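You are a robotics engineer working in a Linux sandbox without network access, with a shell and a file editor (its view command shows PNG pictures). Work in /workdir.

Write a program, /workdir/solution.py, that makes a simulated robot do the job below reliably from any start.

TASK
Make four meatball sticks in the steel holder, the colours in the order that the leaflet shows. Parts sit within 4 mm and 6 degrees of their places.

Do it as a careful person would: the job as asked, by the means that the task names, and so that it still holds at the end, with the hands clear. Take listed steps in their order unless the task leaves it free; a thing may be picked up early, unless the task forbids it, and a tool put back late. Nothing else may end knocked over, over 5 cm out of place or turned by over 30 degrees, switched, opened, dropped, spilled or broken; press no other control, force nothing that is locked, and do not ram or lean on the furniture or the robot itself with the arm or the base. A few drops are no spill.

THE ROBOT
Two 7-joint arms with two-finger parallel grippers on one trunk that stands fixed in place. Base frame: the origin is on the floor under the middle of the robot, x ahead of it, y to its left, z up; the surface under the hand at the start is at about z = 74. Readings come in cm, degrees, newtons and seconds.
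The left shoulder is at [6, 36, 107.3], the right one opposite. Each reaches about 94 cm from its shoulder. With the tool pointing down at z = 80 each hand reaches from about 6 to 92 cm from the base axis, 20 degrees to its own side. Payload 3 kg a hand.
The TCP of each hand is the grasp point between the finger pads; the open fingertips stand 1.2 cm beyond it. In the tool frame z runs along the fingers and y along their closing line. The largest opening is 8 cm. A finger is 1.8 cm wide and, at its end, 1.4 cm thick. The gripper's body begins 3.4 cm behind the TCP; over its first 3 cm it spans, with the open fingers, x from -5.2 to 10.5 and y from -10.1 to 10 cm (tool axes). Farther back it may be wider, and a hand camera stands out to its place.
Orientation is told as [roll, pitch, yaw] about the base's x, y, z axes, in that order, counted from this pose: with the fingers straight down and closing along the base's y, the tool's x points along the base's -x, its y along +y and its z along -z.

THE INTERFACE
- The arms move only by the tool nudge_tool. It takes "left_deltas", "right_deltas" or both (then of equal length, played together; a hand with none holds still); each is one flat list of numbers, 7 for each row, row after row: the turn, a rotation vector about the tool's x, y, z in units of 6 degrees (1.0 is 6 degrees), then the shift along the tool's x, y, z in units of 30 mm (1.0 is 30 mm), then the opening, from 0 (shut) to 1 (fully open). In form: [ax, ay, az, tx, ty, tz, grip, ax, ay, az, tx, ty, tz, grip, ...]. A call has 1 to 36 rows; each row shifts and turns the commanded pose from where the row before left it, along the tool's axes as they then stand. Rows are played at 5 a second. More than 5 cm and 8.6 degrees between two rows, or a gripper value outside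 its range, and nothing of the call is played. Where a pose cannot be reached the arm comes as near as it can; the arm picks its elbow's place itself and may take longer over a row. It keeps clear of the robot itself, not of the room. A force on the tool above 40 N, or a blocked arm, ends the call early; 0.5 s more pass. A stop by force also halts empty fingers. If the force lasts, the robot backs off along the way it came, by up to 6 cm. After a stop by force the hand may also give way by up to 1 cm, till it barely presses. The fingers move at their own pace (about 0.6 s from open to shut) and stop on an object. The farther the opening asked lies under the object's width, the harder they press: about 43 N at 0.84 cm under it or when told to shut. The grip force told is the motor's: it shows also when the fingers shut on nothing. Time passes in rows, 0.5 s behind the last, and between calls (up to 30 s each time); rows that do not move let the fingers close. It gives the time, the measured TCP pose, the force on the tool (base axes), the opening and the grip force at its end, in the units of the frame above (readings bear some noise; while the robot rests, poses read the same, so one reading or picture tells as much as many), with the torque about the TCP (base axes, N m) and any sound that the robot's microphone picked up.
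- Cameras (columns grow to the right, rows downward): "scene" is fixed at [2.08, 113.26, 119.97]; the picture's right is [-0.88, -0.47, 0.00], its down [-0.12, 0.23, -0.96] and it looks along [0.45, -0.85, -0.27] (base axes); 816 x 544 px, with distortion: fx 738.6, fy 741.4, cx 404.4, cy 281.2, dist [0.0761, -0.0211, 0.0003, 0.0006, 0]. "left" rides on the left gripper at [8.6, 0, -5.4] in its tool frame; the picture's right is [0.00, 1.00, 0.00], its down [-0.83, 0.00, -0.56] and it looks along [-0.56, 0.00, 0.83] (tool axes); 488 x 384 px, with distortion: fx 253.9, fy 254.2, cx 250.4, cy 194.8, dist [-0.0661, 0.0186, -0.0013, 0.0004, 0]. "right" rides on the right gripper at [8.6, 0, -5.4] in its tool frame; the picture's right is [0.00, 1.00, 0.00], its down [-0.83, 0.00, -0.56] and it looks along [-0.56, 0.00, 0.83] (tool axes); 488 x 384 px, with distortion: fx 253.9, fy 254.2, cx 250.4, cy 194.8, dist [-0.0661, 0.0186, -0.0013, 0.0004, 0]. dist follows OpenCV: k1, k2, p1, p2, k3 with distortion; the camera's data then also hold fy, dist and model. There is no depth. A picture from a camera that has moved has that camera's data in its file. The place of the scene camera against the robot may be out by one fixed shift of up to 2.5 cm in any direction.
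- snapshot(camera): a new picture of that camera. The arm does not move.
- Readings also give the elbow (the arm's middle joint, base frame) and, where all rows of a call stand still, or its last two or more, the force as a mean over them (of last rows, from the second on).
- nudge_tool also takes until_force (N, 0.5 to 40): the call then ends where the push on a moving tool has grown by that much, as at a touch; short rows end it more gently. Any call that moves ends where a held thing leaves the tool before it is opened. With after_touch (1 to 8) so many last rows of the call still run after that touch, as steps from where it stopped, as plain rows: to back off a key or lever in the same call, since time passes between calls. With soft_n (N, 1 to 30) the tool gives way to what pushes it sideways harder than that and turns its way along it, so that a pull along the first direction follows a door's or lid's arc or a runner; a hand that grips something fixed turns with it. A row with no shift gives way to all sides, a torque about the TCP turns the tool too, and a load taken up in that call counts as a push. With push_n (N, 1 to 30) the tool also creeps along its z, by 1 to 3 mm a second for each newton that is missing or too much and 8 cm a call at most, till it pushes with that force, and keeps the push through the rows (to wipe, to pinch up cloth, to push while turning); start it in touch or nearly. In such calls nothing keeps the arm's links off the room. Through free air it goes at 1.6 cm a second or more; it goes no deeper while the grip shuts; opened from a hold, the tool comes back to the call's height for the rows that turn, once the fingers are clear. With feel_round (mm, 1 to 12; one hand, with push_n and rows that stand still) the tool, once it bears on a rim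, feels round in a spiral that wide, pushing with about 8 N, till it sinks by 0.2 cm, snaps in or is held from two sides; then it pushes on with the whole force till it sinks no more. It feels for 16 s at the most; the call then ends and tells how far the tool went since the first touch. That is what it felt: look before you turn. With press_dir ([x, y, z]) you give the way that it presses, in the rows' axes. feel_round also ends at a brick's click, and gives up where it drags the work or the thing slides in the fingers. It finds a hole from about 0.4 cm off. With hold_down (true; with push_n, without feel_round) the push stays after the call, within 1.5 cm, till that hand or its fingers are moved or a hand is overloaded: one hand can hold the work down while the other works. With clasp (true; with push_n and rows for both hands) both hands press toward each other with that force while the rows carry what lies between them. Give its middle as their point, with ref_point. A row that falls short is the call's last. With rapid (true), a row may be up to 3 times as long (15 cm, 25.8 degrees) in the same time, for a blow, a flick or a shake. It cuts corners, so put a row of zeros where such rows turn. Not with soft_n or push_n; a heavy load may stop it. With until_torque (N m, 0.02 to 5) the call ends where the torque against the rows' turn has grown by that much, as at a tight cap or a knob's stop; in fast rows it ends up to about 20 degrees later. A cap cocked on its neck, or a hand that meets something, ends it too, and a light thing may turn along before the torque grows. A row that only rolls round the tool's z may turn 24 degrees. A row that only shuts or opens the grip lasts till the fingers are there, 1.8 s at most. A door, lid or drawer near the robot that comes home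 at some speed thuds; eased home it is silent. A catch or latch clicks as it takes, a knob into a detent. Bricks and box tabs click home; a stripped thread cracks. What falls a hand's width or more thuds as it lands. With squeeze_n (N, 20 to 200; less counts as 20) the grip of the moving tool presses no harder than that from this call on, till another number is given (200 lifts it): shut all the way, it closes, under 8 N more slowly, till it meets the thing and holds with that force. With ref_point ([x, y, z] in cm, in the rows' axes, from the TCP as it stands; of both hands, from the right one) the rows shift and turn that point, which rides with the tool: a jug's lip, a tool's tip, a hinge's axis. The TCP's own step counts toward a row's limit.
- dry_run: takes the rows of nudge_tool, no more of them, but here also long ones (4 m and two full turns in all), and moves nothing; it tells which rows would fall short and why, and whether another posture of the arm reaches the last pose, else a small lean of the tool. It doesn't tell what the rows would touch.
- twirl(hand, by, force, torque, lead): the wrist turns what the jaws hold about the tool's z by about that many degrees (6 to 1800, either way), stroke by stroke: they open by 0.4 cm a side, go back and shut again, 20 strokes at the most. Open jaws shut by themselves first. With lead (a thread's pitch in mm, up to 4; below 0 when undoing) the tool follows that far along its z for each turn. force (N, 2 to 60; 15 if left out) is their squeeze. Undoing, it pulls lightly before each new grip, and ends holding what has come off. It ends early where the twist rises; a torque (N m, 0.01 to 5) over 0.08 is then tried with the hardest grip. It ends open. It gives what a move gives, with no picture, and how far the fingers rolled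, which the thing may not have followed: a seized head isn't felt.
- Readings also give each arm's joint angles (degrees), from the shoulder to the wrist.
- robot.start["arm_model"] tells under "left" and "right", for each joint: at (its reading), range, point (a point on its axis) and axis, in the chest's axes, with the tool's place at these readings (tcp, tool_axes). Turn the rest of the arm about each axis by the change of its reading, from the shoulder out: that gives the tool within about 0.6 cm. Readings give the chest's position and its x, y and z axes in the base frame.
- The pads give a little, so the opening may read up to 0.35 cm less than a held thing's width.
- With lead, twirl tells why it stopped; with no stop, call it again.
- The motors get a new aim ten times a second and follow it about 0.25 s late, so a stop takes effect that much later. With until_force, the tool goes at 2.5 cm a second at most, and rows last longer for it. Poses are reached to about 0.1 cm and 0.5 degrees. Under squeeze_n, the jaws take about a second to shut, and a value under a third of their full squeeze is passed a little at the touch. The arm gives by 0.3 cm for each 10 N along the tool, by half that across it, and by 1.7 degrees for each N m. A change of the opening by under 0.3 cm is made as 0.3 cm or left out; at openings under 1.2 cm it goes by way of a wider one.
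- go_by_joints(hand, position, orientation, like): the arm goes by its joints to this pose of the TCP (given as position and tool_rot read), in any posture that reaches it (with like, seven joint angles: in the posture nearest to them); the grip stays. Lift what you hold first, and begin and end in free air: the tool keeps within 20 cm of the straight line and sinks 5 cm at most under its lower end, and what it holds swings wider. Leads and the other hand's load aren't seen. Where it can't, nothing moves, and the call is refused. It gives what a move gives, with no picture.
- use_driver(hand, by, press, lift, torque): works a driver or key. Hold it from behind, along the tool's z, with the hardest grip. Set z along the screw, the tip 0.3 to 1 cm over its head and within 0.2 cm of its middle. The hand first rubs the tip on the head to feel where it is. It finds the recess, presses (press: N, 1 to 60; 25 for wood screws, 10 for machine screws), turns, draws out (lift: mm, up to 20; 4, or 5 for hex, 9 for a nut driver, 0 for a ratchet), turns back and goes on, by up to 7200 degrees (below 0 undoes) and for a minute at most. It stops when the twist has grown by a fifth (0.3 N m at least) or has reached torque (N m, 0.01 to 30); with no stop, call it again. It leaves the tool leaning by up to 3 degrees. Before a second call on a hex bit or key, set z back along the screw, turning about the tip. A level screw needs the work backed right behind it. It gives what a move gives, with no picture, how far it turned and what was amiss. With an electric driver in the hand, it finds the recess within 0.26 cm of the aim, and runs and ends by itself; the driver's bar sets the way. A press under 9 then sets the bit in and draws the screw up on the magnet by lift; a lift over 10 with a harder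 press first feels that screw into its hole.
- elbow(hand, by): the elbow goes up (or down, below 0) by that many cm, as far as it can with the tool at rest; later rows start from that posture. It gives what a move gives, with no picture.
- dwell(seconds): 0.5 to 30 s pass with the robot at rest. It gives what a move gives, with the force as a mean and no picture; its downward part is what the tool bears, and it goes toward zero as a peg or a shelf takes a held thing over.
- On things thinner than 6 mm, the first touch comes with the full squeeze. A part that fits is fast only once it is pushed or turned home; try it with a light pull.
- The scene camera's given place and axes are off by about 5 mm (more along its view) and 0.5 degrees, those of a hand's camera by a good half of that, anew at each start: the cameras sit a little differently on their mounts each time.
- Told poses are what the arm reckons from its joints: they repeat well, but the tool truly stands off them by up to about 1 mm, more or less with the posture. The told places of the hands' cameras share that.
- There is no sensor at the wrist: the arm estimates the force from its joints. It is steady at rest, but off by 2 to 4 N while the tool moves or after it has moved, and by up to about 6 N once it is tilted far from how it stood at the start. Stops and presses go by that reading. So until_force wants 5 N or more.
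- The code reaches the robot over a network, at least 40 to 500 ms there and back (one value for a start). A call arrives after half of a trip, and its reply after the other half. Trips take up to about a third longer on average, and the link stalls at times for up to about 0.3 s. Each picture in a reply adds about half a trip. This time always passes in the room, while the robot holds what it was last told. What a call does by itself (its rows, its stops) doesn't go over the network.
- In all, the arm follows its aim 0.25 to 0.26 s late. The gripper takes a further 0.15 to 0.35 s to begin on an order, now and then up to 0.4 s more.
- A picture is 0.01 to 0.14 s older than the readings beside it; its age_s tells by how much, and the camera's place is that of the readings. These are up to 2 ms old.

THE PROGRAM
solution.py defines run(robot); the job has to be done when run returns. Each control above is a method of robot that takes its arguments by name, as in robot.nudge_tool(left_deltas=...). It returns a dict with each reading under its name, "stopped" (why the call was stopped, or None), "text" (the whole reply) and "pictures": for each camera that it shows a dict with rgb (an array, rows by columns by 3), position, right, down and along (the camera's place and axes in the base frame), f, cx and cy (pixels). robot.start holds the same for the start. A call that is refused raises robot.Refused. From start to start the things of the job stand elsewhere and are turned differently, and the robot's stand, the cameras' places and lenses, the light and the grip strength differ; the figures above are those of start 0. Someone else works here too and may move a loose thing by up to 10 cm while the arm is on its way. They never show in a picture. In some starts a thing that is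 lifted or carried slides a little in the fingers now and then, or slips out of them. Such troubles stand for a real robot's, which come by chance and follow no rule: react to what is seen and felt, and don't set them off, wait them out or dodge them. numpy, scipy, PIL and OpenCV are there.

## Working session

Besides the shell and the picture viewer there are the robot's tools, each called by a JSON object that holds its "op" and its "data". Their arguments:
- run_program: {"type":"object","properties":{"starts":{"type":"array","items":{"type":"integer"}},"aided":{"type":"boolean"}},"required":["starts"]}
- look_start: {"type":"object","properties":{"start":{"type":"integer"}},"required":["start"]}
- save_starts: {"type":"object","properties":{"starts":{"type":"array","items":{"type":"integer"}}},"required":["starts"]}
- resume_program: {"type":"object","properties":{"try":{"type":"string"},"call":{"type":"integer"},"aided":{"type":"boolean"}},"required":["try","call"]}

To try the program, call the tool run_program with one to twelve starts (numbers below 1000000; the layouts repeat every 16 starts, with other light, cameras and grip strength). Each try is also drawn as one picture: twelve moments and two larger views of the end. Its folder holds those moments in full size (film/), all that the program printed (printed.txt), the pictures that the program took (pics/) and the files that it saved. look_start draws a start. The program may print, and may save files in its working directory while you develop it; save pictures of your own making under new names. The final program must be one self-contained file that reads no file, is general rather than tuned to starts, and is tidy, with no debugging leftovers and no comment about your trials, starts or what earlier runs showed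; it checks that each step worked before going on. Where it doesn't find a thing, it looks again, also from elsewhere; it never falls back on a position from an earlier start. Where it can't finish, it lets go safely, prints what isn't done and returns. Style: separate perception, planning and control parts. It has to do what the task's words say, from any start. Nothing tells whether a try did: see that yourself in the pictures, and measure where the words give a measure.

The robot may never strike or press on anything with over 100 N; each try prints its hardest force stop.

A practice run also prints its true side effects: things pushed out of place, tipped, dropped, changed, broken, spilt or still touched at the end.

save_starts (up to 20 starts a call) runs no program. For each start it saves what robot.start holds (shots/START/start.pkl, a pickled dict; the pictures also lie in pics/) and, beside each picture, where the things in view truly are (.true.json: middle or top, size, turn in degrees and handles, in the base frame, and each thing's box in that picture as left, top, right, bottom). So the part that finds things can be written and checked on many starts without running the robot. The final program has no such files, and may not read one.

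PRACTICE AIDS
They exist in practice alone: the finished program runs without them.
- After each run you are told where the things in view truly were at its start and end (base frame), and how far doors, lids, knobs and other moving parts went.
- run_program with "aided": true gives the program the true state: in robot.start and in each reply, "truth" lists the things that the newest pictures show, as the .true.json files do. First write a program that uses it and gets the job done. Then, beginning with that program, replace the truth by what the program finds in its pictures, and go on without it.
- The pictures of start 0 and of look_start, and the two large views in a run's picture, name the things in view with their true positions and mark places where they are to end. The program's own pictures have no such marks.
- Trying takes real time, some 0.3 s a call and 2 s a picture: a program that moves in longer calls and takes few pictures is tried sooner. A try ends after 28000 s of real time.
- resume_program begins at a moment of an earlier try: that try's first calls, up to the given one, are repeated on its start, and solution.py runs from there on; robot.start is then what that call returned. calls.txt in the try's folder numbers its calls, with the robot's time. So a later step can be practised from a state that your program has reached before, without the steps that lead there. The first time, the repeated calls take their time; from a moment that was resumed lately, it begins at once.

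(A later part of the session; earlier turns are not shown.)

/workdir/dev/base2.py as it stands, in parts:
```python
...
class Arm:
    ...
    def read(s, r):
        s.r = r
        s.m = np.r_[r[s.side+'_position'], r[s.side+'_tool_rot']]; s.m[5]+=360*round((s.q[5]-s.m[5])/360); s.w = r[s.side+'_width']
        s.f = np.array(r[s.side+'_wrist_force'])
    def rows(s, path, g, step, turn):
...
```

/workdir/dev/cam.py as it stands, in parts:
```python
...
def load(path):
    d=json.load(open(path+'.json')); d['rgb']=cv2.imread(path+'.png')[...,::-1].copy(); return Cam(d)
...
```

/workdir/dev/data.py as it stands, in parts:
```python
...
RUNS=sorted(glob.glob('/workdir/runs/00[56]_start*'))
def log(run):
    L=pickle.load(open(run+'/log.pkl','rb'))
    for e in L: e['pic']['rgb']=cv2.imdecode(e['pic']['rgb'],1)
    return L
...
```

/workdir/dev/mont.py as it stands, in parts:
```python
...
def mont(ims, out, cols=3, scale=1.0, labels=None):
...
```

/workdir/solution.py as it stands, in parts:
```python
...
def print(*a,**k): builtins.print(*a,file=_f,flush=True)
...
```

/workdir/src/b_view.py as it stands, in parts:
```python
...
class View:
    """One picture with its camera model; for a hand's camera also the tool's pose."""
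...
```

```bash
cd /workdir; cat src/c_calib.py src/d_holder.py dev/p_ball.py dev/data.py dev/base2.py
```

```text
# ---- a hand camera's mount, from the finger pads ---------------------------------------

def pad_edges(opening):
    """Points on the edges of the two black pads, and their outward normals (tool frame)."""
    front, end, back, top, waist = 0.875, 0.96, 0.93, -0.54, 0.83
    edges = [((front, 0.15, end), (front, back - 0.15, end), (0, 0, 1)),
             ((front, back, end - 0.2), (front, back, top + 0.15), (0, 1, 0)),
             ((-front, 0.15, top), (-front, waist - 0.15, top), (-1, 0, 0)),
             ((0.5, waist, top), (-0.6, waist, top), (0, 1, 0))]
    points = np.array([np.linspace(a, b, 8) for a, b, _ in edges]) + [0, opening / 2, 0]
    normals = np.array([[normal] for *_, normal in edges], float)
    mirror = [1, -1, 1]
    return np.r_[points, points * mirror], np.r_[normals, normals * mirror]


def calibrate_mount(views):
    """The mount error that lays the pads' model over the pads in pictures of one hand's camera.

    Gives the error and how far the edges then still miss, in cm.
    """
    steps = np.arange(-0.9, 0.91, 0.075)
    shifts = np.array(list(itertools.product(steps, repeat=3)))
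    contrast = np.zeros(len(shifts))
    for view in views:
        view.remount(np.zeros(6))
        image = blur(np.log(view.rgb.mean(2) + 5), 1.2)
        points, normals = pad_edges(view.opening)
        for way in (-1, 1):
            probe = (points + 0.12 * way * normals)[:, ::3].reshape(-1, 3)
            contrast += way * sample(image, view.project(view.from_tool(probe - shifts[:, None]))).sum(1)
    error = np.r_[shifts[contrast.argmax()], 0, 0, 0]

    for reach in (0.2, 0.12):
        offsets, seen = np.linspace(-reach, reach, 21), []
        for view in views:
            view.remount(error)
            points, normals = pad_edges(view.opening)
            probe = points[:, :, None] + normals[:, :, None] * offsets[:, None]
            profiles = sample(blur(view.rgb.mean(2), 0.8), view.project(view.from_tool(probe)))
            at, _ = crest(np.gradient(profiles.mean(1), axis=1))
            edge = points + normals * np.interp(at, range(len(offsets)), offsets)[:, None, None]
            ends = view.project(view.from_tool(edge[:, [0, -1]]))
            normal = unit(ends[:, 1] - ends[:, 0])[:, ::-1] * [1, -1]
            seen.append((view, points.mean(1), ends.mean(1), normal))

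        def misses(error):
            gaps = []
            for view, points, pixels, normal in seen:
                view.remount(error)
                gaps.append(((view.project(view.from_tool(points)) - pixels) * normal).sum(1))
            return np.concatenate(gaps)

        error = least_squares(lambda e: np.r_[misses(e), e[3:] * [6, 6, 1]], error,
                              loss="cauchy", f_scale=0.5).x
    return error, np.median(np.abs(misses(error))) * np.linalg.norm(CAMERA_PLACE) / views[0].matrix[0, 0]


# ---- tray and holder -----------------------------------------------------------------

@dataclass
class Frame:
    """A level frame: a thing's middle, the way of its long side, and its half sizes."""
    origin: np.ndarray
    yaw: float
    half: np.ndarray

    @property
    def axes(self):
        return np.array([heading(self.yaw), heading(self.yaw + 90), UP]).T

    def outer(self, local):
        return self.origin + np.asarray(local) @ self.axes.T

    def inner(self, points):
        return (np.asarray(points) - self.origin) @ self.axes

    def outside(self, points):
        """How far the points lie outside the outline, seen from above (below 0: inside)."""
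        return (np.abs(self.inner(points)[..., :2]) - self.half).max(-1)


def is_green(rgb):
    return (rgb[..., 1] > 1.3 * rgb[..., 0]) & (rgb[..., 1] > 1.15 * rgb[..., 2]) & (rgb[..., 1] > 25)


def is_red(rgb):
    return (rgb[..., 0] > 2.0 * rgb[..., 1]) & (rgb[..., 0] > 1.8 * rgb[..., 2]) & (rgb[..., 0] > 30)


def plan_view(views, test, z):
    """A grid of points at level z and the share of the views in which each passes a colour test."""
    x, y = np.meshgrid(np.arange(25, 110, 0.25), np.arange(-80, 80, 0.25), indexing="ij")
    points = np.dstack([x, y, np.full(x.shape, z)])
    passed, seen = np.zeros(x.shape), np.zeros(x.shape)
    for view in views:
        pixels = view.project(points)
        weight = view.sees(pixels) / np.linalg.norm(points - view.origin, axis=2) ** 3
        passed += weight * sample(test(blur(view.rgb, 1.0)).astype(np.float32), pixels)
        seen += weight
    return points, np.where(seen > 0, passed / np.maximum(seen, 1e-12), np.nan)


def largest_patch(points, mask, width):
    """The box round the largest part of a mask that is at least this wide, or None."""
    brush = cv2.getStructuringElement(cv2.MORPH_ELLIPSE, (int(4 * width) | 1,) * 2)
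    labels, count = ndimage.label(cv2.morphologyEx(mask.astype(np.uint8), cv2.MORPH_OPEN, brush))
    if count == 0:
        return None
    patch = points[labels == np.bincount(labels.ravel())[1:].argmax() + 1]
    middle, size, yaw = cv2.minAreaRect(patch[:, :2].astype(np.float32))
    yaw = (yaw + (90 if size[1] > size[0] else 0)) % 180
    return Frame(np.r_[middle, patch[0, 2]], yaw, np.array(sorted(size, reverse=True)) / 2)


def find_tray(views, table_z):
    points, green = plan_view(views, is_green, table_z + TRAY_FLOOR)
    tray = largest_patch(points, green > 0.5, 2.0)
    return tray if tray is not None and tray.half[0] > PLATE_HALF[0] else None


def find_holder(views, tray, table_z):
    """The holder's frame, on its plate, with the long axis toward the red end; or None."""
    points, green = plan_view(views, is_green, table_z + PLATE_TOP)
    on_tray = tray.outside(points) < -1.5
    holder = largest_patch(points, (green < 0.5) & on_tray, 4.0)
    if holder is None or np.abs(holder.half - PLATE_HALF).max() > 2.5:
        return None
    _, red = plan_view(views, is_red, table_z + PLATE_TOP + 0.5)
    along = holder.inner(points[(red > 0.3) & (holder.outside(points) < 2.0)])[:, 0]
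    if len(along) < 20:
        return None
    if np.median(along) < 0:
        holder.yaw -= 180
    holder.half = PLATE_HALF
    return fit_holder(views, holder, reaches=(1.5, 0.6, 0.3))


def fit_holder(views, holder, reaches=(0.4, 0.25), keep_level=False):
    """Fit the holder's plate to its edges in the pictures; None if they are not found."""
    length, width = PLATE_HALF
    sides = [((t, way * width, 0), (0, way, 0)) for way in (-1, 1) for t in np.linspace(-12.3, 12.3, 42)]
    ends = [((way * length, t, 0), (way, 0, 0)) for way in (-1, 1) for t in np.linspace(-2.5, 2.5, 14)]
    local, normals = np.array(sides + ends, float).transpose(1, 0, 2)
    for reach in reaches:
        offsets, origins, rays, which = np.linspace(-reach, reach, 31), [], [], []
        for view in views:
            pixels = view.project(holder.outer(local[:, None] + normals[:, None] * offsets[:, None]))
            blue = sample(blur(view.rgb[..., 2], 0.8), pixels)
            at, _ = crest(-np.gradient(blue, axis=1))
            use = view.sees(pixels).all(1) & (blue[:, 0] > 1.3 * blue[:, -1])
            edge = local + normals * np.interp(at, range(len(offsets)), offsets)[:, None]
            rays += list(unit(holder.outer(edge[use]) - view.origin))
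            origins += [view.origin] * use.sum()
            which += list(np.flatnonzero(use))
        which, rays, origins = np.array(which), np.array(rays), np.array(origins)
        if len(which) < 40 or (which >= len(sides)).sum() < 6:
            return None

        def misses(p):
            hit = origins + rays * ((p[2] - origins[:, 2]) / rays[:, 2])[:, None]
            return ((Frame(p[:3], p[3], PLATE_HALF).inner(hit) - local[which]) * normals[which]).sum(1)

        start = np.r_[holder.origin, holder.yaw]
        stiffness = np.array([0.01, 0.01, 1.0 if keep_level else 0.01, 0.01])
        best = least_squares(lambda p: np.r_[misses(p), (p - start) * stiffness], start,
                             loss="cauchy", f_scale=reach / 6).x
        holder = Frame(best[:3], best[3], PLATE_HALF)
    return holder if np.median(np.abs(misses(best))) < 0.12 else None


def socket_top(holder, index):
    """The middle of a socket's mouth; sockets count from the red end."""
    return holder.outer([((STICKS - 1) / 2 - index) * SOCKET_PITCH, 0, SOCKET_TOP - PLATE_TOP])


# ---- balls ---------------------------------------------------------------------------

def outline_rays(view, centres, angles, sizes=(1.0,)):
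    """Rays (centre, angle, size) that graze balls of these relative sizes at these centres."""
    line = np.atleast_2d(centres) - view.origin
    first, second = across(line)
    ring = (np.cos(angles)[:, None] * first[:, None] + np.sin(angles)[:, None] * second[:, None])
    sine = np.clip(BALL_RADIUS * np.asarray(sizes) / np.linalg.norm(line, axis=1)[:, None], 0, 0.9)
    return (ring[:, :, None] * sine[:, None, :, None]
            + unit(line)[:, None, None] * np.sqrt(1 - sine ** 2)[:, None, :, None])


def roundness(view, centres):
    """For each centre, how well the picture's edges run along a ball's outline there (1 at best)."""
    image = blur(np.sqrt(view.rgb), 1.0)
    gx, gy = (cv2.Sobel(image, -1, dx, 1 - dx, scale=1 / 8) for dx in (1, 0))
    xx, yy, xy = (gx * gx).sum(2), (gy * gy).sum(2), (gx * gy).sum(2)
    grain = np.dstack([xx - yy, 2 * xy]) / (xx + yy + 0.12 ** 2)[..., None] * view.free[..., None]
    angles = np.linspace(0, 2 * np.pi, 20, endpoint=False)
    rim = view.project(view.origin + outline_rays(view, centres, angles)[:, :, 0])
    tx, ty = np.moveaxis(unit(np.roll(rim, -1, 1) - np.roll(rim, 1, 1) + 1e-9), -1, 0)
    found = sample(grain, rim)
    agreement = (found[..., 0] * (ty * ty - tx * tx) - found[..., 1] * 2 * tx * ty).sum(1)
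    return agreement / np.maximum(view.sees(rim).sum(1), 0.8 * len(angles))


def fit_ball(view, centre, axis=None):
    """Fit a ball's outline near a centre. Gives the centre and the share of the outline found."""
    image = blur(view.rgb, 0.8)
    angles = np.linspace(0, 2 * np.pi, 72, endpoint=False)
    for reach in (0.3, 0.15, 0.1):
        radius = view.matrix[0, 0] * BALL_RADIUS / np.linalg.norm(centre - view.origin)
        reach = max(reach, 2.0 / radius)
        sizes = np.linspace(1 - reach, 1 + reach, int(4 * reach * radius) + 3)
        rays = outline_rays(view, centre, angles, sizes)[0]
        pixels = view.project(view.origin + rays)
        slope = np.linalg.norm(np.gradient(sample(image, pixels), axis=1), axis=2)
        at, strength = crest(slope)
        use = view.sees(pixels[:, [0, -1]]).all(1)
        if axis is not None:
            use &= np.abs(unit(rays[:, -1] - rays[:, 0]) @ axis) < 0.8
        if use.sum() < 16:
            return centre, 0.0
        edge = unit(rays[:, 0] + (rays[:, -1] - rays[:, 0]) * (at / (len(sizes) - 1))[:, None])[use]
        weight = np.minimum(strength[use] / 3, 1)

        def misses(c):
            gap = np.linalg.norm(np.cross(edge, c - view.origin), axis=1) - BALL_RADIUS
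            return gap * radius / BALL_RADIUS

        start = centre
        centre = least_squares(lambda c: np.r_[weight * misses(c), 0.3 * (c - start)], start,
                               loss="cauchy", f_scale=0.4 + reach * radius / 8).x
    hits = (np.abs(misses(centre)) < 0.5 + 0.02 * radius) & (strength[use] > 1.0)
    return centre, hits.sum() / max(use.sum(), 30)


def ball_tint(view, centre):
    """The median colour of a ball's face."""
    rays = outline_rays(view, centre, np.linspace(0, 2 * np.pi, 24), np.linspace(0.2, 0.8, 6))
    pixels = view.project(view.origin + rays.reshape(-1, 3))
    seen = view.sees(pixels)
    return np.median(sample(view.rgb, pixels[seen] if seen.any() else pixels), axis=0)


def spot_balls(view, table_z):
    """Centres of what looks like a loose ball in a picture, with the share of the outline found."""
    height, width = view.free.shape
    pixels = np.dstack(np.meshgrid(np.arange(0, width, 2.0), np.arange(0, height, 2.0)))
    centres = view.on_level(pixels, table_z + BALL_HALF + TRAY_FLOOR / 2)
    near = np.linalg.norm(centres - view.origin, axis=2) < 58
    score = np.zeros(near.shape)
    if near.any():
        score[near] = roundness(view, centres[near])
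    return [(*fit_ball(view, centres[i, j]), score[i, j]) for i, j in peaks(score, 7, 0.42)[:40]]
import pickle, cv2, numpy as np, glob
RUNS=sorted(glob.glob('/workdir/runs/00[56]_start*'))
def log(run):
    L=pickle.load(open(run+'/log.pkl','rb'))
    for e in L: e['pic']['rgb']=cv2.imdecode(e['pic']['rgb'],1)
    return L
np.set_printoptions(suppress=True,precision=2,linewidth=200)
import numpy as np, cv2, pickle, time
from scipy.spatial.transform import Rotation as Rot
R0 = np.diag([-1., 1., -1.])
def rotation(q): return Rot.from_euler('xyz', q[3:], degrees=True).as_matrix() @ R0
LOG=[]
class Arm:
    def __init__(s, robot, side):
        s.robot, s.side = robot, side
        s.q=np.zeros(6); s.read(robot.start); s.q = s.m.copy(); s.g = 1.0
    def read(s, r):
        s.r = r
        s.m = np.r_[r[s.side+'_position'], r[s.side+'_tool_rot']]; s.m[5]+=360*round((s.q[5]-s.m[5])/360); s.w = r[s.side+'_width']
        s.f = np.array(r[s.side+'_wrist_force'])
    def rows(s, path, g, step, turn):
        out=[]; a=s.q
        for b in path:
            b=np.array(b,float)
            n=max(1,int(np.ceil(max(np.linalg.norm(b[:3]-a[:3])/step, np.linalg.norm(b[3:]-a[3:])/turn))))
            qs=np.linspace(a,b,n+1)
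            for u,v in zip(qs,qs[1:]):
                R=rotation(u); out.append([*Rot.from_matrix(R.T@rotation(v)).as_rotvec(degrees=True)/6,*R.T@(v[:3]-u[:3])/3,g])
            a=b
        return out
    def go(s, *path, g=None, step=3.5, turn=8.0, hold=0, **kw):
        if g is not None: s.g=g
        path=path or [s.q]
        rows = s.rows(path, s.g, step, turn)+[[0]*6+[s.g]]*hold
        s.q=np.array(path[-1],float)
        for i in range(0, len(rows), 36):
            r = s.robot.nudge_tool(**{s.side+'_deltas': [float(v) for row in rows[i:i+36] for v in row]}, **kw)
            s.read(r)
            print(s.side, 't=%.1f'%r['time'], 'cmd', s.q.round(2), 'err', (s.m-s.q).round(2), 'w', s.w, 'F', s.f, r['stopped'] or '', [l for l in r['text'].split('\n') if 'heard' in l or 'short' in l])
            if r['stopped']:
                s.q = s.m.copy(); break
        return r
    def snap(s,tag,cam=None):
        r=s.robot.snapshot(camera=cam or s.side)
        LOG.append(dict(tag=tag,side=cam or s.side,m=s.m.copy(),w=s.w,truth=r.get('truth'),pic={k:(cv2.imencode('.png',v)[1] if k=='rgb' else v) for k,v in r['pictures'][cam or s.side].items()}))
        return r
np.set_printoptions(suppress=True,precision=2,linewidth=200)
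```

```bash
cd /workdir; cat dev/e5.py dev/e6.py; cat solution.py | tail -60; ls runs/006_start29 runs/006_start29/pics | head -80
```

```text
import sys,time; sys.path.insert(0,'/workdir/dev')
from data import *; from mont import mont
for f in ['src/a_head.py','src/b_view.py','src/c_calib.py','src/d_holder.py']: exec(open('/workdir/'+f).read())
C=pickle.load(open('/workdir/v/calib.pkl','rb')); ims=[]; H={}
for run in RUNS:
    L=log(run); s=int(run.split('start')[1])%16
    st=pickle.load(open(f'/workdir/shots/{s}/start.pkl','rb'))
    V=lambda tags,sides=('left','right'):[View(e['pic'],e['w'],C[run,e['side']]) for e in L if e['tag'] in tags and e['side'] in sides]
    t0=find_tray([View(st['pictures']['scene'])]+V(['open0']),74)
    t=find_tray(V(['survey']),74); h=find_holder(V(['survey']),t,74)
    print(run[-7:],'t0',t0.origin[:2],round(t0.yaw),t0.half,'tray',t.origin[:2],'%.1f'%t.yaw,t.half,'H',h.origin,'%.2f'%h.yaw,end=' ')
    for sd in('left','right'):
        g=fit_holder(V(['holder'],[sd]),h); print(g.origin,'%.2f'%g.yaw,end=' '); H[run,sd]=(g.origin,g.yaw)
    print()
    v=V(['holder'],['right'])[0]
    for i in(1,2):
        c=socket_top(g,i); u=v.project(c).round().astype(int); im=cv2.resize(v.picture['rgb'][u[1]-22:u[1]+23,u[0]-22:u[0]+23,::-1],None,fx=5,fy=5,interpolation=cv2.INTER_CUBIC)
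        for r in(1,0.55):
            for p in v.project(c+r*np.array([heading(a) for a in range(0,360,30)])): cv2.circle(im,tuple(((p-u+22)*5+2).round().astype(int)),1,(0,0,255),-1)
        ims.append(im)
mont(ims,'/workdir/v/m.png',8); pickle.dump(H,open('/workdir/v/holders.pkl','wb'))
import sys,time; sys.path.insert(0,'/workdir/dev')
from data import *; from mont import mont
for f in ['src/a_head.py','src/b_view.py','src/c_calib.py','src/d_holder.py']: exec(open('/workdir/'+f).read())
C=pickle.load(open('/workdir/v/calib.pkl','rb')); ims=[]
for run,sd in((RUNS[5],'left'),(RUNS[1],'right'),(RUNS[2],'left')):
    L=log(run)
    V=lambda tags,sides=('left','right'):[View(e['pic'],e['w'],C[run,e['side']]) for e in L if e['tag'] in tags and e['side'] in sides]
    p,g=plan_view(V(['survey']),is_green,76.1)
    ims.append(cv2.resize((np.nan_to_num(g)*255).astype(np.uint8)[80:260,100:420],None,fx=2,fy=2))
    for v in V(['holder'],[sd]): ims.append(cv2.resize(v.picture['rgb'][40:220,70:390,::-1],None,fx=2,fy=2,interpolation=cv2.INTER_CUBIC))
mont(ims,'/workdir/v/m.png',3)
            qs=np.linspace(a,b,n+1)
            for u,v in zip(qs,qs[1:]):
                R=rotation(u); out.append([*Rot.from_matrix(R.T@rotation(v)).as_rotvec(degrees=True)/6,*R.T@(v[:3]-u[:3])/3,g])
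            a=b
        return out
    def go(s, *path, g=None, step=3.5, turn=8.0, hold=0, **kw):
        if g is not None: s.g=g
        path=path or [s.q]
        rows = s.rows(path, s.g, step, turn)+[[0]*6+[s.g]]*hold
        s.q=np.array(path[-1],float)
        for i in range(0, len(rows), 36):
            r = s.robot.nudge_tool(**{s.side+'_deltas': [float(v) for row in rows[i:i+36] for v in row]}, **kw)
            s.read(r)
            print(s.side, 't=%.1f'%r['time'], 'cmd', s.q.round(2), 'err', (s.m-s.q).round(2), 'w', s.w, 'F', s.f, r['stopped'] or '', [l for l in r['text'].split('\n') if 'heard' in l or 'short' in l])
            if r['stopped']:
                s.q = s.m.copy(); break
        return r
    def snap(s,tag,cam=None):
        r=s.robot.snapshot(camera=cam or s.side)
        LOG.append(dict(tag=tag,side=cam or s.side,m=s.m.copy(),w=s.w,truth=r.get('truth'),pic={k:(cv2.imencode('.png',v)[1] if k=='rgb' else v) for k,v in r['pictures'][cam or s.side].items()}))
        return r
np.set_printoptions(suppress=True,precision=2,linewidth=200)
def run(robot):
    rng=np.random.default_rng(1)
    T=robot.start['truth']
    c=np.mean([t['centre'] for t in T if 'stick' in t['name']],0); hx,hy=c[0]-10.95,c[1]
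    arms=[Arm(robot,'left'),Arm(robot,'right')]
    for a,sg in zip(arms,(1,-1)):
        a.snap('open0'); a.go([42,sg*45,104,0,0,0],g=0,hold=2); a.snap('shut0')
    balls=[t for t in T if 'ball' in t['name']]
    for a,sg in zip(arms,(1,-1)):
        a.go([hx-12,hy+sg*24,104,0,25,0],g=1); a.snap('survey')
        a.go([hx+5,hy+sg*27,100,0,10,0]); a.snap('survey')
        a.go([hx-8,hy+sg*4,102,0,20,0]); a.snap('survey')
        a.go([hx+3,hy+sg*7,96,0,5,0]); a.snap('holder')
        a.go([hx+3,hy-sg*2,96,0,5,0],g=0); a.snap('holder')
        a.go([hx+8,hy+sg*10,98,0,0,0],g=1); a.snap('sticks')
        a.go([hx+10,hy+sg*3,96,0,0,0],g=0.4); a.snap('sticks')
        a.go([hx+13,hy+sg*6,98,0,-25,0],g=1); a.snap('leaflet')
        a.go([hx+13,hy-sg*1,98,0,-25,0],g=1); a.snap('leaflet')
        a.go([hx-2,hy+sg*28,97,0,0,0])
        for t in balls:
            b=np.array(t['centre'])
            if (b[1]-hy)*sg<0 or (abs(b[1]-hy)<22 and b[0]>hx-14): continue
            far=np.hypot(b[0]-6,b[1]-sg*36)>76
            if far and b[0]-hx>21: continue
            yaws=[0 if far or b[0]>hx+8 else rng.uniform(-30,30)]
            if 20<t['tilt']<160 and not far: yaws+=[-sg*60,-sg*120]
            up=[min(b[0],hx+6),b[1],94,0,0,yaws[0]]
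            for y in yaws:
                q=[b[0]-3*far,b[1],b[2]+7,0,-8*far,y]
                a.go(*([up,q] if y==yaws[0] else [q]),g=0.55); a.snap('ball')
            if not far:
                a.go([b[0],b[1],b[2]+6,0,25*(b[0]<hx+10),y]); a.snap('ball')
            a.go([*up[:5],y]); a.go(up)
        a.go([42,sg*45,104,0,0,0])
    a=arms[0]
    for q in ([60,20,90,0,0,0],[95,20,80,0,0,0],[60,20,90,0,0,170]):
        r=robot.dry_run(left_deltas=[float(v) for row in a.rows([q],1,50,60) for v in row]); print({k:v for k,v in r.items() if k not in('pictures','truth')})
    pickle.dump(LOG,open('log.pkl','wb'))
runs/006_start29:
calls.txt
film
film.png
log.pkl
out.txt
pics
printed.txt
solution.py

runs/006_start29/pics:
000_left.json
000_left.png
000_right.json
000_right.png
000_scene.json
000_scene.png
001_left.json
001_left.png
003_left.json
003_left.png
004_right.json
004_right.png
007_right.json
007_right.png
009_left.json
009_left.png
011_left.json
011_left.png
014_left.json
014_left.png
016_left.json
016_left.png
018_left.json
018_left.png
020_left.json
020_left.png
023_left.json
023_left.png
025_left.json
025_left.png
027_left.json
027_left.png
031_left.json
031_left.png
033_left.json
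033_left.png
038_left.json
038_left.png
040_left.json
040_left.png
047_right.json
047_right.png
049_right.json
049_right.png
052_right.json
052_right.png
054_right.json
054_right.png
056_right.json
056_right.png
058_right.json
058_right.png
061_right.json
061_right.png
063_right.json
063_right.png
065_right.json
065_right.png
069_right.json
069_right.png
071_right.json
071_right.png
076_right.json
076_right.png
078_right.json
078_right.png
083_right.json
083_right.png
085_right.json
```

View /workdir/start0/pics/000_scene.png

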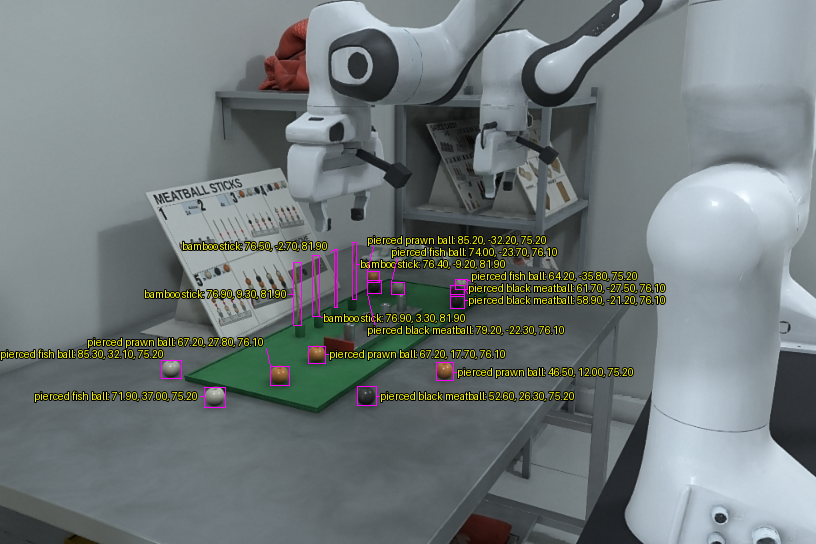

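View /workdir/start0/pics/000_left.png

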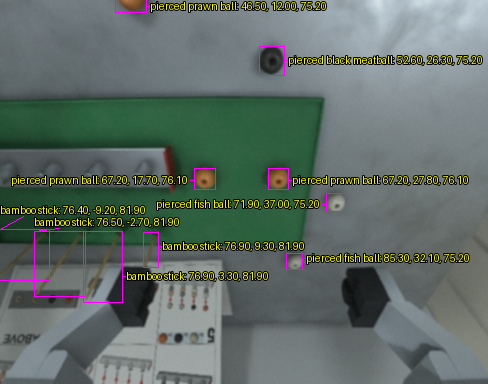

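```bash
cd /workdir; cat > dev/env.py <<'E'
import sys,time,glob; sys.path.insert(0,'/workdir/dev')
from data import *; from mont import mont
for f in sorted(glob.glob('/workdir/src/*.py')): exec(compile(open(f).read(),f,'exec'))
C=pickle.load(open('/workdir/v/calib.pkl','rb'))
def bgr(v): return v.picture['rgb'][...,::-1].copy()
def views(run,L,tags,sides=('left','right')): return [View(e['pic'],e['w'],C[run,e['side']]) for e in L if e['tag'] in tags and e['side'] in sides]
E
cat > dev/f1.py <<'E'
exec(open('/workdir/dev/env.py').read())
run=RUNS[5]; print(RUNS); L=log(run)
mont([bgr(v) for v in views(run,L,['survey','holder','sticks','leaflet'],['left'])],'/workdir/v/m.png',3)
E
python dev/f1.py; cat dev/mont.py
```

```text
['/workdir/runs/005_start1', '/workdir/runs/005_start9', '/workdir/runs/006_start10', '/workdir/runs/006_start14', '/workdir/runs/006_start15', '/workdir/runs/006_start29', '/workdir/runs/006_start5', '/workdir/runs/006_start6']
import sys, cv2, numpy as np
def mont(ims, out, cols=3, scale=1.0, labels=None):
    ims=[cv2.imread(i) if isinstance(i,str) else i for i in ims]
    ims=[cv2.resize(i,None,fx=scale,fy=scale,interpolation=cv2.INTER_CUBIC if scale>1 else cv2.INTER_AREA) for i in ims]
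    h=max(i.shape[0] for i in ims); w=max(i.shape[1] for i in ims)
    rows=(len(ims)+cols-1)//cols
    W=np.zeros((rows*h,cols*w,3),np.uint8)
    for k,i in enumerate(ims):
        i=i.copy()
        if i.ndim==2: i=cv2.cvtColor(i,cv2.COLOR_GRAY2BGR)
        if labels: cv2.putText(i,str(labels[k]),(3,14),cv2.FONT_HERSHEY_SIMPLEX,0.45,(0,255,255),1)
        W[k//cols*h:k//cols*h+i.shape[0],k%cols*w:k%cols*w+i.shape[1]]=i
    cv2.imwrite(out,W)
if __name__=='__main__':
    mont(sys.argv[4:],sys.argv[1],int(sys.argv[2]),float(sys.argv[3]),[a.split('/')[-1] for a in sys.argv[4:]])
```

View /workdir/v/m.png

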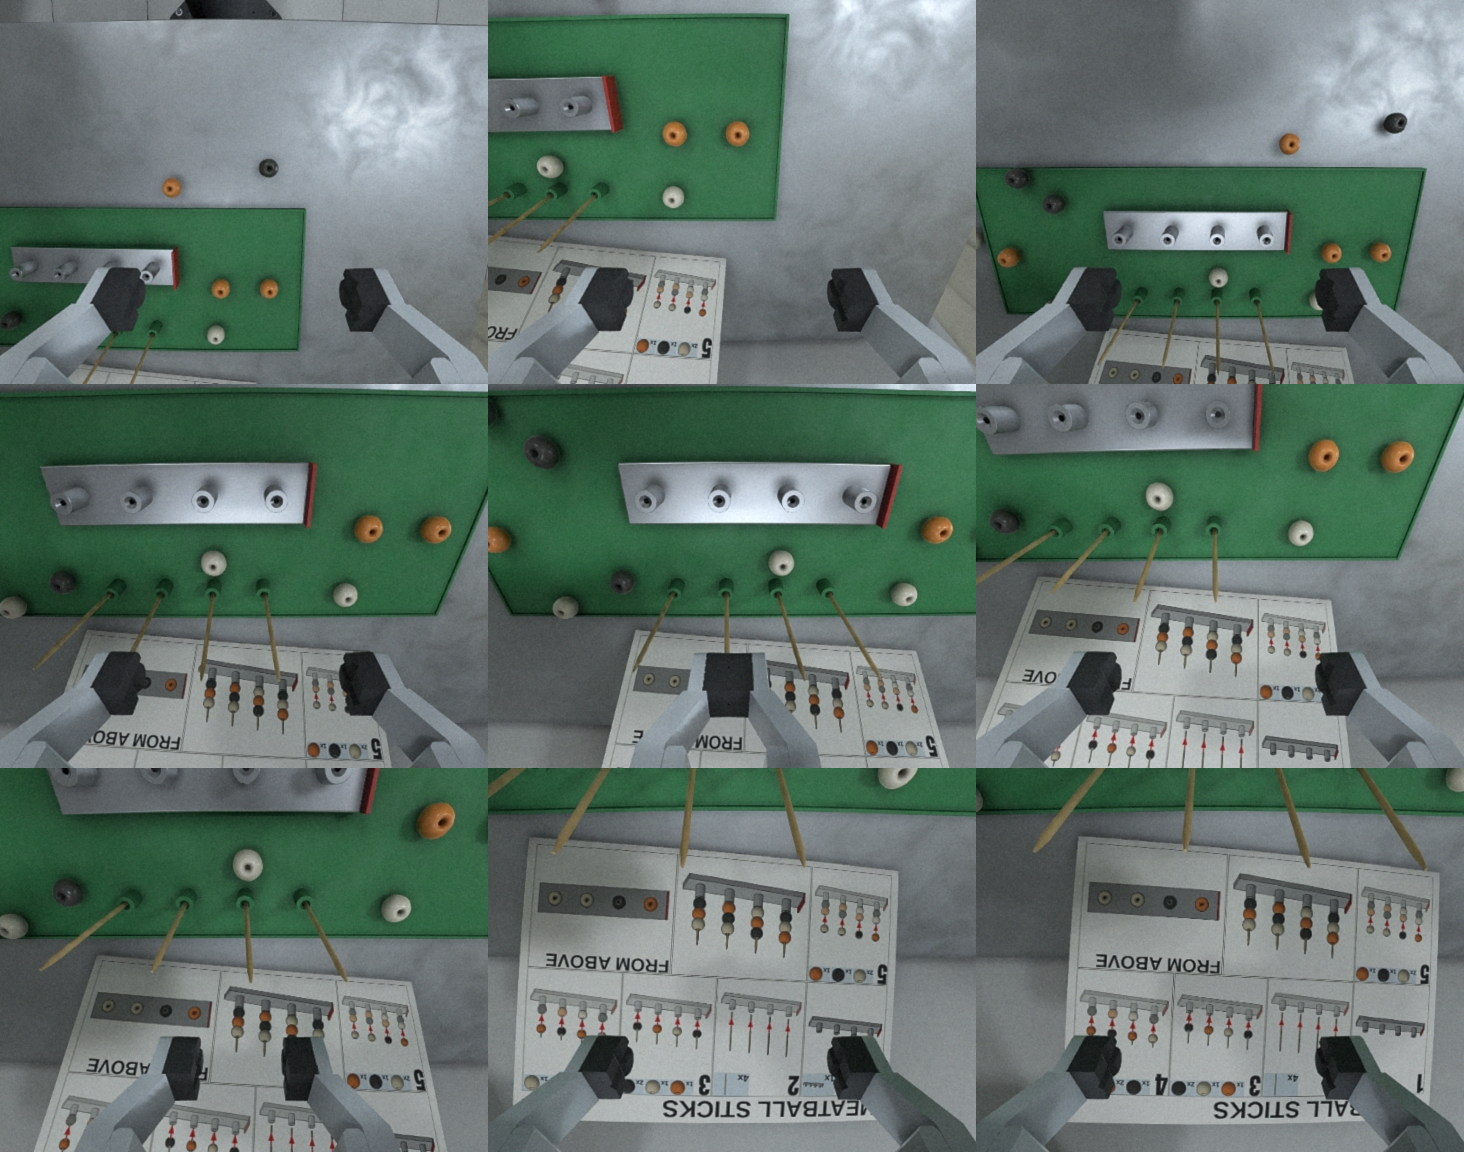

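```bash
cd /workdir; grep -n -i "thud\|heard" runs/004_start0/*.txt | head; python - <<'E'
exec(open('/workdir/dev/env.py').read())
import json
L=log(RUNS[0]); print([t for t in L[3]['truth']][:3])
for e in L:
    if e['tag']=='ball':
        for t in e['truth']:
            if 20<t['tilt']<160: print(t)
        break
for s in range(16):
    T={}
    for f in glob.glob(f'shots/{s}/**/*.true.json',recursive=True):
        j=json.load(open(f)); j=j if isinstance(j,list) else j.get('things',j)
        for t in j: T[t['name'],tuple(t['centre'])]=t
    st=np.array([t['centre'] for t in T.values() if 'stick' in t['name']]); print(s,len(T),len(st),st.mean(0)-[76.7,0,0], sorted(set(t['centre'][2] for t in T.values())), set(t['name'] for t in T.values())-{'bamboo stick','pierced fish ball','pierced prawn ball','pierced black meatball'})
E
```

```text
runs/004_start0/printed.txt:159:heard: thud
runs/004_start0/printed.txt:210:['heard: thud', 'stops so far: 1, the hardest at 40 N']
[{'name': 'bamboo stick', 'centre': [72.0, 9.3, 81.9], 'size': [0.4, 0.4, 14.0], 'yaw': -90.0, 'tilt': 3, 'foot_top_z': [74.9, 88.9]}, {'name': 'bamboo stick', 'centre': [72.0, 3.3, 81.9], 'size': [0.4, 0.4, 14.0], 'yaw': -90.0, 'tilt': 3, 'foot_top_z': [74.9, 88.9]}, {'name': 'bamboo stick', 'centre': [71.5, -2.7, 81.9], 'size': [0.4, 0.4, 14.0], 'yaw': -90.0, 'tilt': 3, 'foot_top_z': [74.9, 88.9]}]
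{'name': 'pierced prawn ball', 'centre': [48.5, 11.6, 75.3], 'size': [2.8, 2.8, 2.4], 'yaw': 116.0, 'tilt': 104, 'foot_top_z': [73.2, 77.4]}
{'name': 'pierced fish ball', 'centre': [67.7, 36.1, 75.3], 'size': [2.8, 2.8, 2.4], 'yaw': 173.0, 'tilt': 104, 'foot_top_z': [73.2, 77.4]}
0 16 4 [-0.02  0.18 81.9 ] [75.2, 76.1, 81.9] set()
1 16 4 [-4.95  0.15 81.9 ] [75.2, 75.3, 76.1, 81.9] set()
2 16 4 [ 4.98  5.15 81.9 ] [75.2, 76.1, 81.9] set()
3 16 4 [-5.02  5.18 81.9 ] [75.2, 76.1, 81.9] set()
4 16 4 [-5.02  5.15 81.9 ] [75.2, 76.1, 81.9] set()
5 16 4 [ 4.98  0.18 81.9 ] [75.2, 75.3, 76.1, 81.9] set()
6 16 4 [-4.85 -9.85 81.9 ] [75.2, 76.1, 76.2, 81.9] set()
7 16 4 [-5.   -4.83 81.9 ] [75.2, 76.1, 81.9] set()
8 16 4 [-5.02  0.18 81.9 ] [75.2, 76.1, 81.9] set()
9 16 4 [ -0.02 -14.82  81.9 ] [75.2, 75.3, 76.1, 81.9] set()
10 16 4 [-0.02 -4.83 81.9 ] [75.2, 76.1, 81.9] set()
11 16 4 [  0.   -14.82  81.9 ] [75.2, 76.1, 76.2, 81.9] set()
12 16 4 [-5.   -9.82 81.9 ] [75.2, 76.1, 81.9] set()
13 16 4 [ -5.02 -14.85  81.9 ] [75.2, 76.1, 81.9] set()
14 16 4 [-4.85 -4.83 81.9 ] [75.2, 75.3, 76.1, 76.2, 81.9] set()
15 16 4 [-5.02 -9.85 81.9 ] [75.2, 75.3, 76.1, 81.9] set()
```

```bash
cd /workdir; sed -n 140,215p runs/004_start0/printed.txt | cut -c1-220; python - <<'E'
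exec(open('/workdir/dev/env.py').read())
R=pickle.load(open('v/rows.pkl','rb')); print(len(R),R[0])
E
```

```text
left_position: [65.81, 9.82, 93.04]
left_tool_rot: [0.1, 0.4, 0.0]
left_wrist_force: [-1.7, -1.5, 0.5]
left_ft_torque: [0.07, -0.11, -0.07]
left_width: 0.0
left_grip_force: 0.1
left_joint angles: [17.4, 27.2, 6.9, 102.3, -4.0, 51.2, 26.1]
left_elbow: [26.41, 28.51, 131.69]
right_position: [66.03, -21.98, 92.02]
right_tool_rot: [-0.1, 0.1, 90.0]
right_wrist_force: [0.2, 1.1, 0.4]
right_ft_torque: [-0.12, -0.05, -0.13]
right_width: 8.0
right_grip_force: 0.0
right_joint angles: [3.1, 22.5, 10.6, 111.9, -5.8, 46.1, -73.1]
right_elbow: [25.51, -33.39, 133.41]
left joints allow a turn about the tool's z of: [260.0, -100.0]
chest position: [-0.03, 0.02, 107.3]
chest axes: [[1.0, 0.0, 0.0002], [0.0, 1.0, 0.0], [-0.0002, 0.0, 1.0]]
heard: thud
stops so far: 1, the hardest at 40 N
stopped in row 1 (left hand): the force on the tool passed its limit at 40 N (the readings are from after the stop); the commanded pose is now the measured one
SNAP over left [('tick', [65.5, 9.8, 83.3], 2, -90.0), ('prawn', [65.6, 9.7, 80.5], 0, 94.0)]
SNAP over right []
left t=74.8 cmd [65.95  9.75 87.2 ] [0.1 0.4 0. ] got [65.9   9.78 91.52] [0.1, 0.5, 0.0] w 0.0 gf 0.1 F [0.4 1.2 0.2] stop stopped in row 6 (left hand): the force on the tool changed by as much as was asked; the command
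time: 74.8
left_position: [65.9, 9.78, 91.52]
left_tool_rot: [0.1, 0.5, 0.0]
left_wrist_force: [0.4, 1.2, 0.2]
left_ft_torque: [-0.17, 0.14, -0.05]
left_width: 0.0
left_grip_force: 0.1
left_joint angles: [17.5, 28.6, 6.8, 102.4, -4.2, 49.7, 26.2]
left_elbow: [26.99, 28.3, 131.1]
right_position: [66.04, -21.98, 92.0]
right_tool_rot: [0.0, 0.1, 90.0]
right_wrist_force: [1.1, 1.3, -0.3]
right_ft_torque: [-0.09, -0.04, -0.05]
right_width: 8.0
right_grip_force: 0.0
right_joint angles: [3.1, 22.5, 10.6, 111.9, -5.8, 46.1, -73.1]
right_elbow: [25.51, -33.39, 133.41]
left joints allow a turn about the tool's z of: [260.0, -100.0]
chest position: [-0.01, 0.03, 107.3]
chest axes: [[1.0, 0.0, 0.0], [0.0, 1.0, -0.0001], [0.0, 0.0001, 1.0]]
stops so far: 1, the hardest at 40 N
stopped in row 6 (left hand): the force on the tool changed by as much as was asked; the commanded pose now lies on the row's line, as far along as the tool got
SNAP on left [('tick', [65.5, 9.8, 83.3], 2, -90.0), ('prawn', [65.6, 9.7, 80.5], 0, 94.0)]
SNAP on right []
left t=76.8 cmd [65.9   9.78 91.52] [0.1 0.5 0. ] got [65.9   9.77 91.52] [0.1, 0.4, 0.0] w 4.0 gf 0.0 F [ 0.4  1.3 -0.8] stop None [] real 0.8
['chest axes: [[1.0, 0.0, 0.0], [0.0, 1.0, 0.0], [0.0, 0.0, 1.0]]', 'stops so far: 1, the hardest at 40 N']
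SNAP open left [('tick', [65.5, 9.8, 83.3], 2, -90.0), ('prawn', [65.6, 9.7, 80.5], 0, 94.0)]
SNAP open right []
left t=78.1 cmd [65.9   9.78 99.52] [0.1 0.5 0. ] got [65.88  9.78 99.52] [0.1, 0.4, 0.0] w 4.0 gf 0.1 F [-0.7 -1.5 -1.2] stop None [] real 0.4
SNAP up left [('tick', [65.5, 9.8, 83.3], 2, -90.0), ('prawn', [65.6, 9.7, 80.5], 0, 94.0)]
left t=80.2 cmd [46.5 12.  95. ] [0.1 0.5 0. ] got [46.38 12.04 94.98] [0.1, 0.2, 0.0] w 4.41 gf 0.0 F [-0.4 -0.6 -0.4] stop None [] real 0.6
left t=82.0 cmd [46.5 12.  77.4] [0.1 0.5 0. ] got [46.48 12.07 77.42] [0.1, 0.4, 0.0] w 4.41 gf 0.1 F [-0.2 -0.7  0.7] stop None [] real 0.5
left t=83.3 cmd [46.5 12.  75.4] [0.1 0.5 0. ] got [46.41 12.05 75.38] [0.1, 0.4, 0.0] w 4.41 gf 0.0 F [-1.5 -0.2  0.3] stop None [] real 0.4
left t=86.5 cmd [46.5 12.  75.4] [0.1 0.5 0. ] got [46.38 12.05 75.41] [0.1, 0.5, 0.0] w 2.55 gf 20.4 F [-1.1  0.3  0.5] stop None [] real 1.6
SNAP shut left [('prawn', [46.5, 12.1, 75.3], 1, 31.0)]
left t=88.5 cmd [46.5 12.  95. ] [0.1 0.5 0. ] got [46.46 11.96 95.05] [0.2, 0.5, 0.0] w 2.55 gf 20.0 F [-1.1 -0.7 -0.6] stop None [] real 1.2
left t=90.5 cmd [65.4   3.25 95.  ] [0.1 0.5 0. ] got [65.37  3.23 95.07] [0.1, 0.4, -0.1] w 2.55 gf 20.0 F [-1.   0.4 -1.5] stop None [] real 1.4
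SNAP over left [('tick', [66.0, 3.2, 83.3], 3, -90.0), ('prawn', [65.5, 3.2, 94.9], 1, 31.0)]
left t=91.4 cmd [65.4   3.25 92.  ] [0.1 0.5 0. ] got [65.41  3.22 92.14] [0.1, 0.4, 0.0] w 2.55 gf 19.9 F [-1.2 -1.6  1.3] stop None [] real 0.5
SNAP over left [('tick', [66.0, 3.2, 83.3], 3, -90.0), ('prawn', [65.5, 3.2, 92.0], 1, 31.0)]
SNAP over right []
left t=94.1 cmd [65.4   3.25 87.2 ] [0.1 0.5 0. ] got [65.25  3.19 87.25] [0.1, 0.4, -0.1] w 2.55 gf 19.3 F [-5.  -0.8  2.4] stop None [] real 2.4
SNAP on left [('tick', [66.4, 3.4, 83.3], 7, -91.0), ('prawn', [65.3, 3.2, 87.1], 1, 31.0)]
SNAP on right []
left t=96.1 cmd [65.4   3.25 87.2 ] [0.1 0.5 0. ] got [65.32  3.24 87.23] [0.1, 0.4, -0.1] w 4.06 gf 0.0 F [-1.9 -1.4  0.3] stop None [] real 1.4
['heard: thud', 'stops so far: 1, the hardest at 40 N']
SNAP open left [('tick', [65.5, 3.0, 83.3], 3, -90.0)]
SNAP open right []
left t=97.4 cmd [65.4   3.25 95.2 ] [0.1 0.5 0. ] got [65.29  3.27 95.2 ] [0.2, 0.4, -0.1] w 4.06 gf 0.0 F [-0.8 -0.1 -1.2] stop None [] real 0.4
SNAP up left [('tick', [65.5, 3.0, 83.3], 3, -90.0)]
3616 {'run': '/workdir/runs/005_start1', 'k': 4, 'side': 'left', 'tag': 'survey', 'c': array([47.43, 27.76, 74.71]), 'q': np.float64(1.0), 's': np.float64(0.969331904595839), 't': {'name': 'pierced black meatball', 'centre': [47.6, 27.6, 75.2], 'size': [2.8, 2.8, 2.4], 'yaw': -101.0, 'tilt': 0, 'foot_top_z': [74.0, 76.4]}, 'tint': array([56.95, 53.68, 47.28], dtype=float32), 'rad': np.float64(9.296504251245603), 'px': array([275.11, 182.16]), 'o': array([ 43.24,  24.1 , 112.55]), 'A': array([[ 0.  ,  0.99,  0.16],
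       [ 1.  , -0.  , -0.  ],
       [-0.  ,  0.16, -0.99]]), 'TA': array([[-0.91,  0.  , -0.42],
       [ 0.  ,  1.  , -0.  ],
       [ 0.42, -0.  , -0.91]])}
```

```bash
cd /workdir; grep -n "^left t=\|^right t=\|SNAP" runs/004_start0/printed.txt | cut -c1-230 | sed -n 40,85p
```

```text
82:SNAP down left [('tick', [65.9, 3.2, 83.3], 2, -90.0)]
83:SNAP down right []
84:left t=38.3 cmd [65.95  3.2  88.78] [0.2 0.2 0. ] got [65.95  3.19 88.78] [0.2, 0.2, 0.0] w 2.44 gf 0.1 F [-1.1 -0.5  1.7] stop None [] real 0.7
85:SNAP open left [('tick', [66.0, 3.2, 83.3], 3, -90.0)]
86:left t=39.5 cmd [65.95  3.2  96.78] [0.2 0.2 0. ] got [65.91  3.29 96.81] [0.2, 0.2, 0.0] w 2.44 gf 0.2 F [ 0.1 -0.3 -0.3] stop None [] real 0.4
87:SNAP up left [('tick', [66.0, 3.2, 83.3], 3, -90.0)]
88:SNAP up right []
89:left t=42.1 cmd [67.2 27.8 95. ] [0.2 0.2 0. ] got [67.24 27.84 94.87] [0.0, 0.2, -0.1] w 4.44 gf 0.0 F [-0.4 -1.5  0.2] stop None [] real 0.7
90:left t=43.8 cmd [67.2 27.8 78.3] [0.2 0.2 0. ] got [67.27 27.73 78.23] [0.1, 0.2, -0.1] w 4.44 gf 0.0 F [-0.5 -1.5  1.1] stop None [] real 0.8
91:left t=45.2 cmd [67.2 27.8 76.3] [0.2 0.2 0. ] got [67.25 27.77 76.22] [0.1, 0.2, -0.1] w 4.44 gf 0.0 F [-0.4 -1.6  0.7] stop None [] real 0.4
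92:left t=48.6 cmd [67.2 27.8 76.3] [0.2 0.2 0. ] got [67.25 27.77 76.22] [0.1, 0.2, -0.1] w 2.46 gf 19.0 F [-0.5 -1.5  0.6] stop None [] real 1.8
93:SNAP shut left [('prawn', [67.2, 27.8, 76.1], 1, 67.0)]
94:left t=50.6 cmd [67.2 27.8 95. ] [0.2 0.2 0. ] got [67.25 27.89 94.86] [0.1, 0.3, -0.1] w 2.46 gf 19.6 F [ 1.1 -0.2 -0.4] stop None [] real 1.1
95:left t=52.6 cmd [65.7   9.75 95.  ] [0.2 0.2 0. ] got [65.71  9.88 94.96] [0.1, 0.2, 0.0] w 2.46 gf 19.8 F [-1.3 -0.4  0.1] stop None [] real 1.1
96:SNAP over left [('tick', [66.0, 9.7, 83.3], 3, -90.0), ('prawn', [65.7, 9.9, 94.9], 1, 67.0)]
97:left t=53.6 cmd [65.7   9.75 92.  ] [0.2 0.2 0. ] got [65.74  9.77 91.99] [0.1, 0.2, -0.1] w 2.46 gf 19.6 F [-1.5 -0.2  0.6] stop None [] real 0.6
98:SNAP over left [('tick', [66.0, 9.7, 83.3], 3, -90.0), ('prawn', [65.7, 9.8, 91.9], 1, 67.0)]
99:SNAP over right []
100:left t=55.1 cmd [65.7   9.75 87.2 ] [0.2 0.2 0. ] got [65.8   9.75 91.55] [-0.1, -0.2, -0.1] w 2.46 gf 19.1 F [ 0.1 -0.2  1.2] stop stopped in row 4 (left hand): the force on the tool changed by as much as was asked; the comma
122:SNAP on left [('tick', [65.9, 9.7, 83.3], 2, -90.0), ('prawn', [65.8, 9.8, 91.5], 1, 67.0)]
123:SNAP on right []
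124:left t=57.0 cmd [65.8   9.75 91.55] [-0.1 -0.2 -0.1] got [65.75  9.82 91.45] [-0.1, -0.2, -0.1] w 3.97 gf 0.0 F [-0.3 -1.1  0.8] stop None [] real 0.9
126:SNAP open left [('tick', [65.6, 10.0, 83.3], 2, -90.0), ('prawn', [64.9, 10.4, 90.6], 39, 72.0)]
127:SNAP open right []
128:left t=58.3 cmd [65.8   9.75 99.55] [-0.1 -0.2 -0.1] got [65.79  9.81 99.47] [0.1, 0.4, -0.1] w 3.97 gf 0.1 F [ 0.2 -0.3 -0.7] stop None [] real 0.4
129:SNAP up left [('tick', [65.6, 10.0, 83.3], 2, -90.0), ('prawn', [64.9, 10.4, 90.6], 39, 72.0)]
130:left t=60.6 cmd [52.6 26.3 95. ] [-0.1 -0.2 -0.1] got [52.53 26.36 95.07] [0.0, 0.2, -0.1] w 4.35 gf 0.0 F [-0.4 -1.5  1. ] stop None [] real 0.6
131:left t=62.4 cmd [52.6 26.3 77.4] [-0.1 -0.2 -0.1] got [52.43 26.41 77.54] [0.1, 0.3, -0.1] w 4.35 gf 0.0 F [-1.1 -0.9  0.9] stop None [] real 0.8
132:left t=63.7 cmd [52.6 26.3 75.4] [-0.1 -0.2 -0.1] got [52.36 26.39 75.45] [0.1, 0.4, -0.1] w 4.35 gf 0.1 F [ 0.9 -0.1  0.6] stop None [] real 0.4
133:left t=67.7 cmd [52.6 26.3 75.4] [-0.1 -0.2 -0.1] got [52.36 26.39 75.46] [0.1, 0.4, -0.1] w 0.0 gf 1.1 F [ 1.1 -0.2  0.5] stop None [] real 0.9
134:SNAP shut left []
135:left t=69.8 cmd [52.6 26.3 95. ] [-0.1 -0.2 -0.1] got [52.5  26.41 95.06] [0.1, 0.4, -0.1] w 0.0 gf 1.2 F [-1.4 -1.3 -0.7] stop None [] real 0.5
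136:left t=71.9 cmd [65.95  9.75 95.  ] [-0.1 -0.2 -0.1] got [65.85  9.79 94.99] [0.2, 0.5, 0.0] w 0.0 gf 0.6 F [-1.3  1.4  0.8] stop None [] real 0.6
137:SNAP over left [('tick', [65.6, 10.0, 83.3], 2, -90.0), ('prawn', [64.9, 10.4, 90.6], 39, 72.0)]
138:left t=73.0 cmd [65.95  9.75 92.  ] [-0.1 -0.2 -0.1] got [65.81  9.82 93.04] [0.1, 0.4, 0.0] w 0.0 gf 0.1 F [-1.7 -1.5  0.5] stop stopped in row 1 (left hand): the force on the tool passed its limit at 40 N (the readings are f
162:SNAP over left [('tick', [65.5, 9.8, 83.3], 2, -90.0), ('prawn', [65.6, 9.7, 80.5], 0, 94.0)]
163:SNAP over right []
164:left t=74.8 cmd [65.95  9.75 87.2 ] [0.1 0.4 0. ] got [65.9   9.78 91.52] [0.1, 0.5, 0.0] w 0.0 gf 0.1 F [0.4 1.2 0.2] stop stopped in row 6 (left hand): the force on the tool changed by as much as was asked; the commanded pos
187:SNAP on left [('tick', [65.5, 9.8, 83.3], 2, -90.0), ('prawn', [65.6, 9.7, 80.5], 0, 94.0)]
188:SNAP on right []
189:left t=76.8 cmd [65.9   9.78 91.52] [0.1 0.5 0. ] got [65.9   9.77 91.52] [0.1, 0.4, 0.0] w 4.0 gf 0.0 F [ 0.4  1.3 -0.8] stop None [] real 0.8
191:SNAP open left [('tick', [65.5, 9.8, 83.3], 2, -90.0), ('prawn', [65.6, 9.7, 80.5], 0, 94.0)]
192:SNAP open right []
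193:left t=78.1 cmd [65.9   9.78 99.52] [0.1 0.5 0. ] got [65.88  9.78 99.52] [0.1, 0.4, 0.0] w 4.0 gf 0.1 F [-0.7 -1.5 -1.2] stop None [] real 0.4
194:SNAP up left [('tick', [65.5, 9.8, 83.3], 2, -90.0), ('prawn', [65.6, 9.7, 80.5], 0, 94.0)]
195:left t=80.2 cmd [46.5 12.  95. ] [0.1 0.5 0. ] got [46.38 12.04 94.98] [0.1, 0.2, 0.0] w 4.41 gf 0.0 F [-0.4 -0.6 -0.4] stop None [] real 0.6
```

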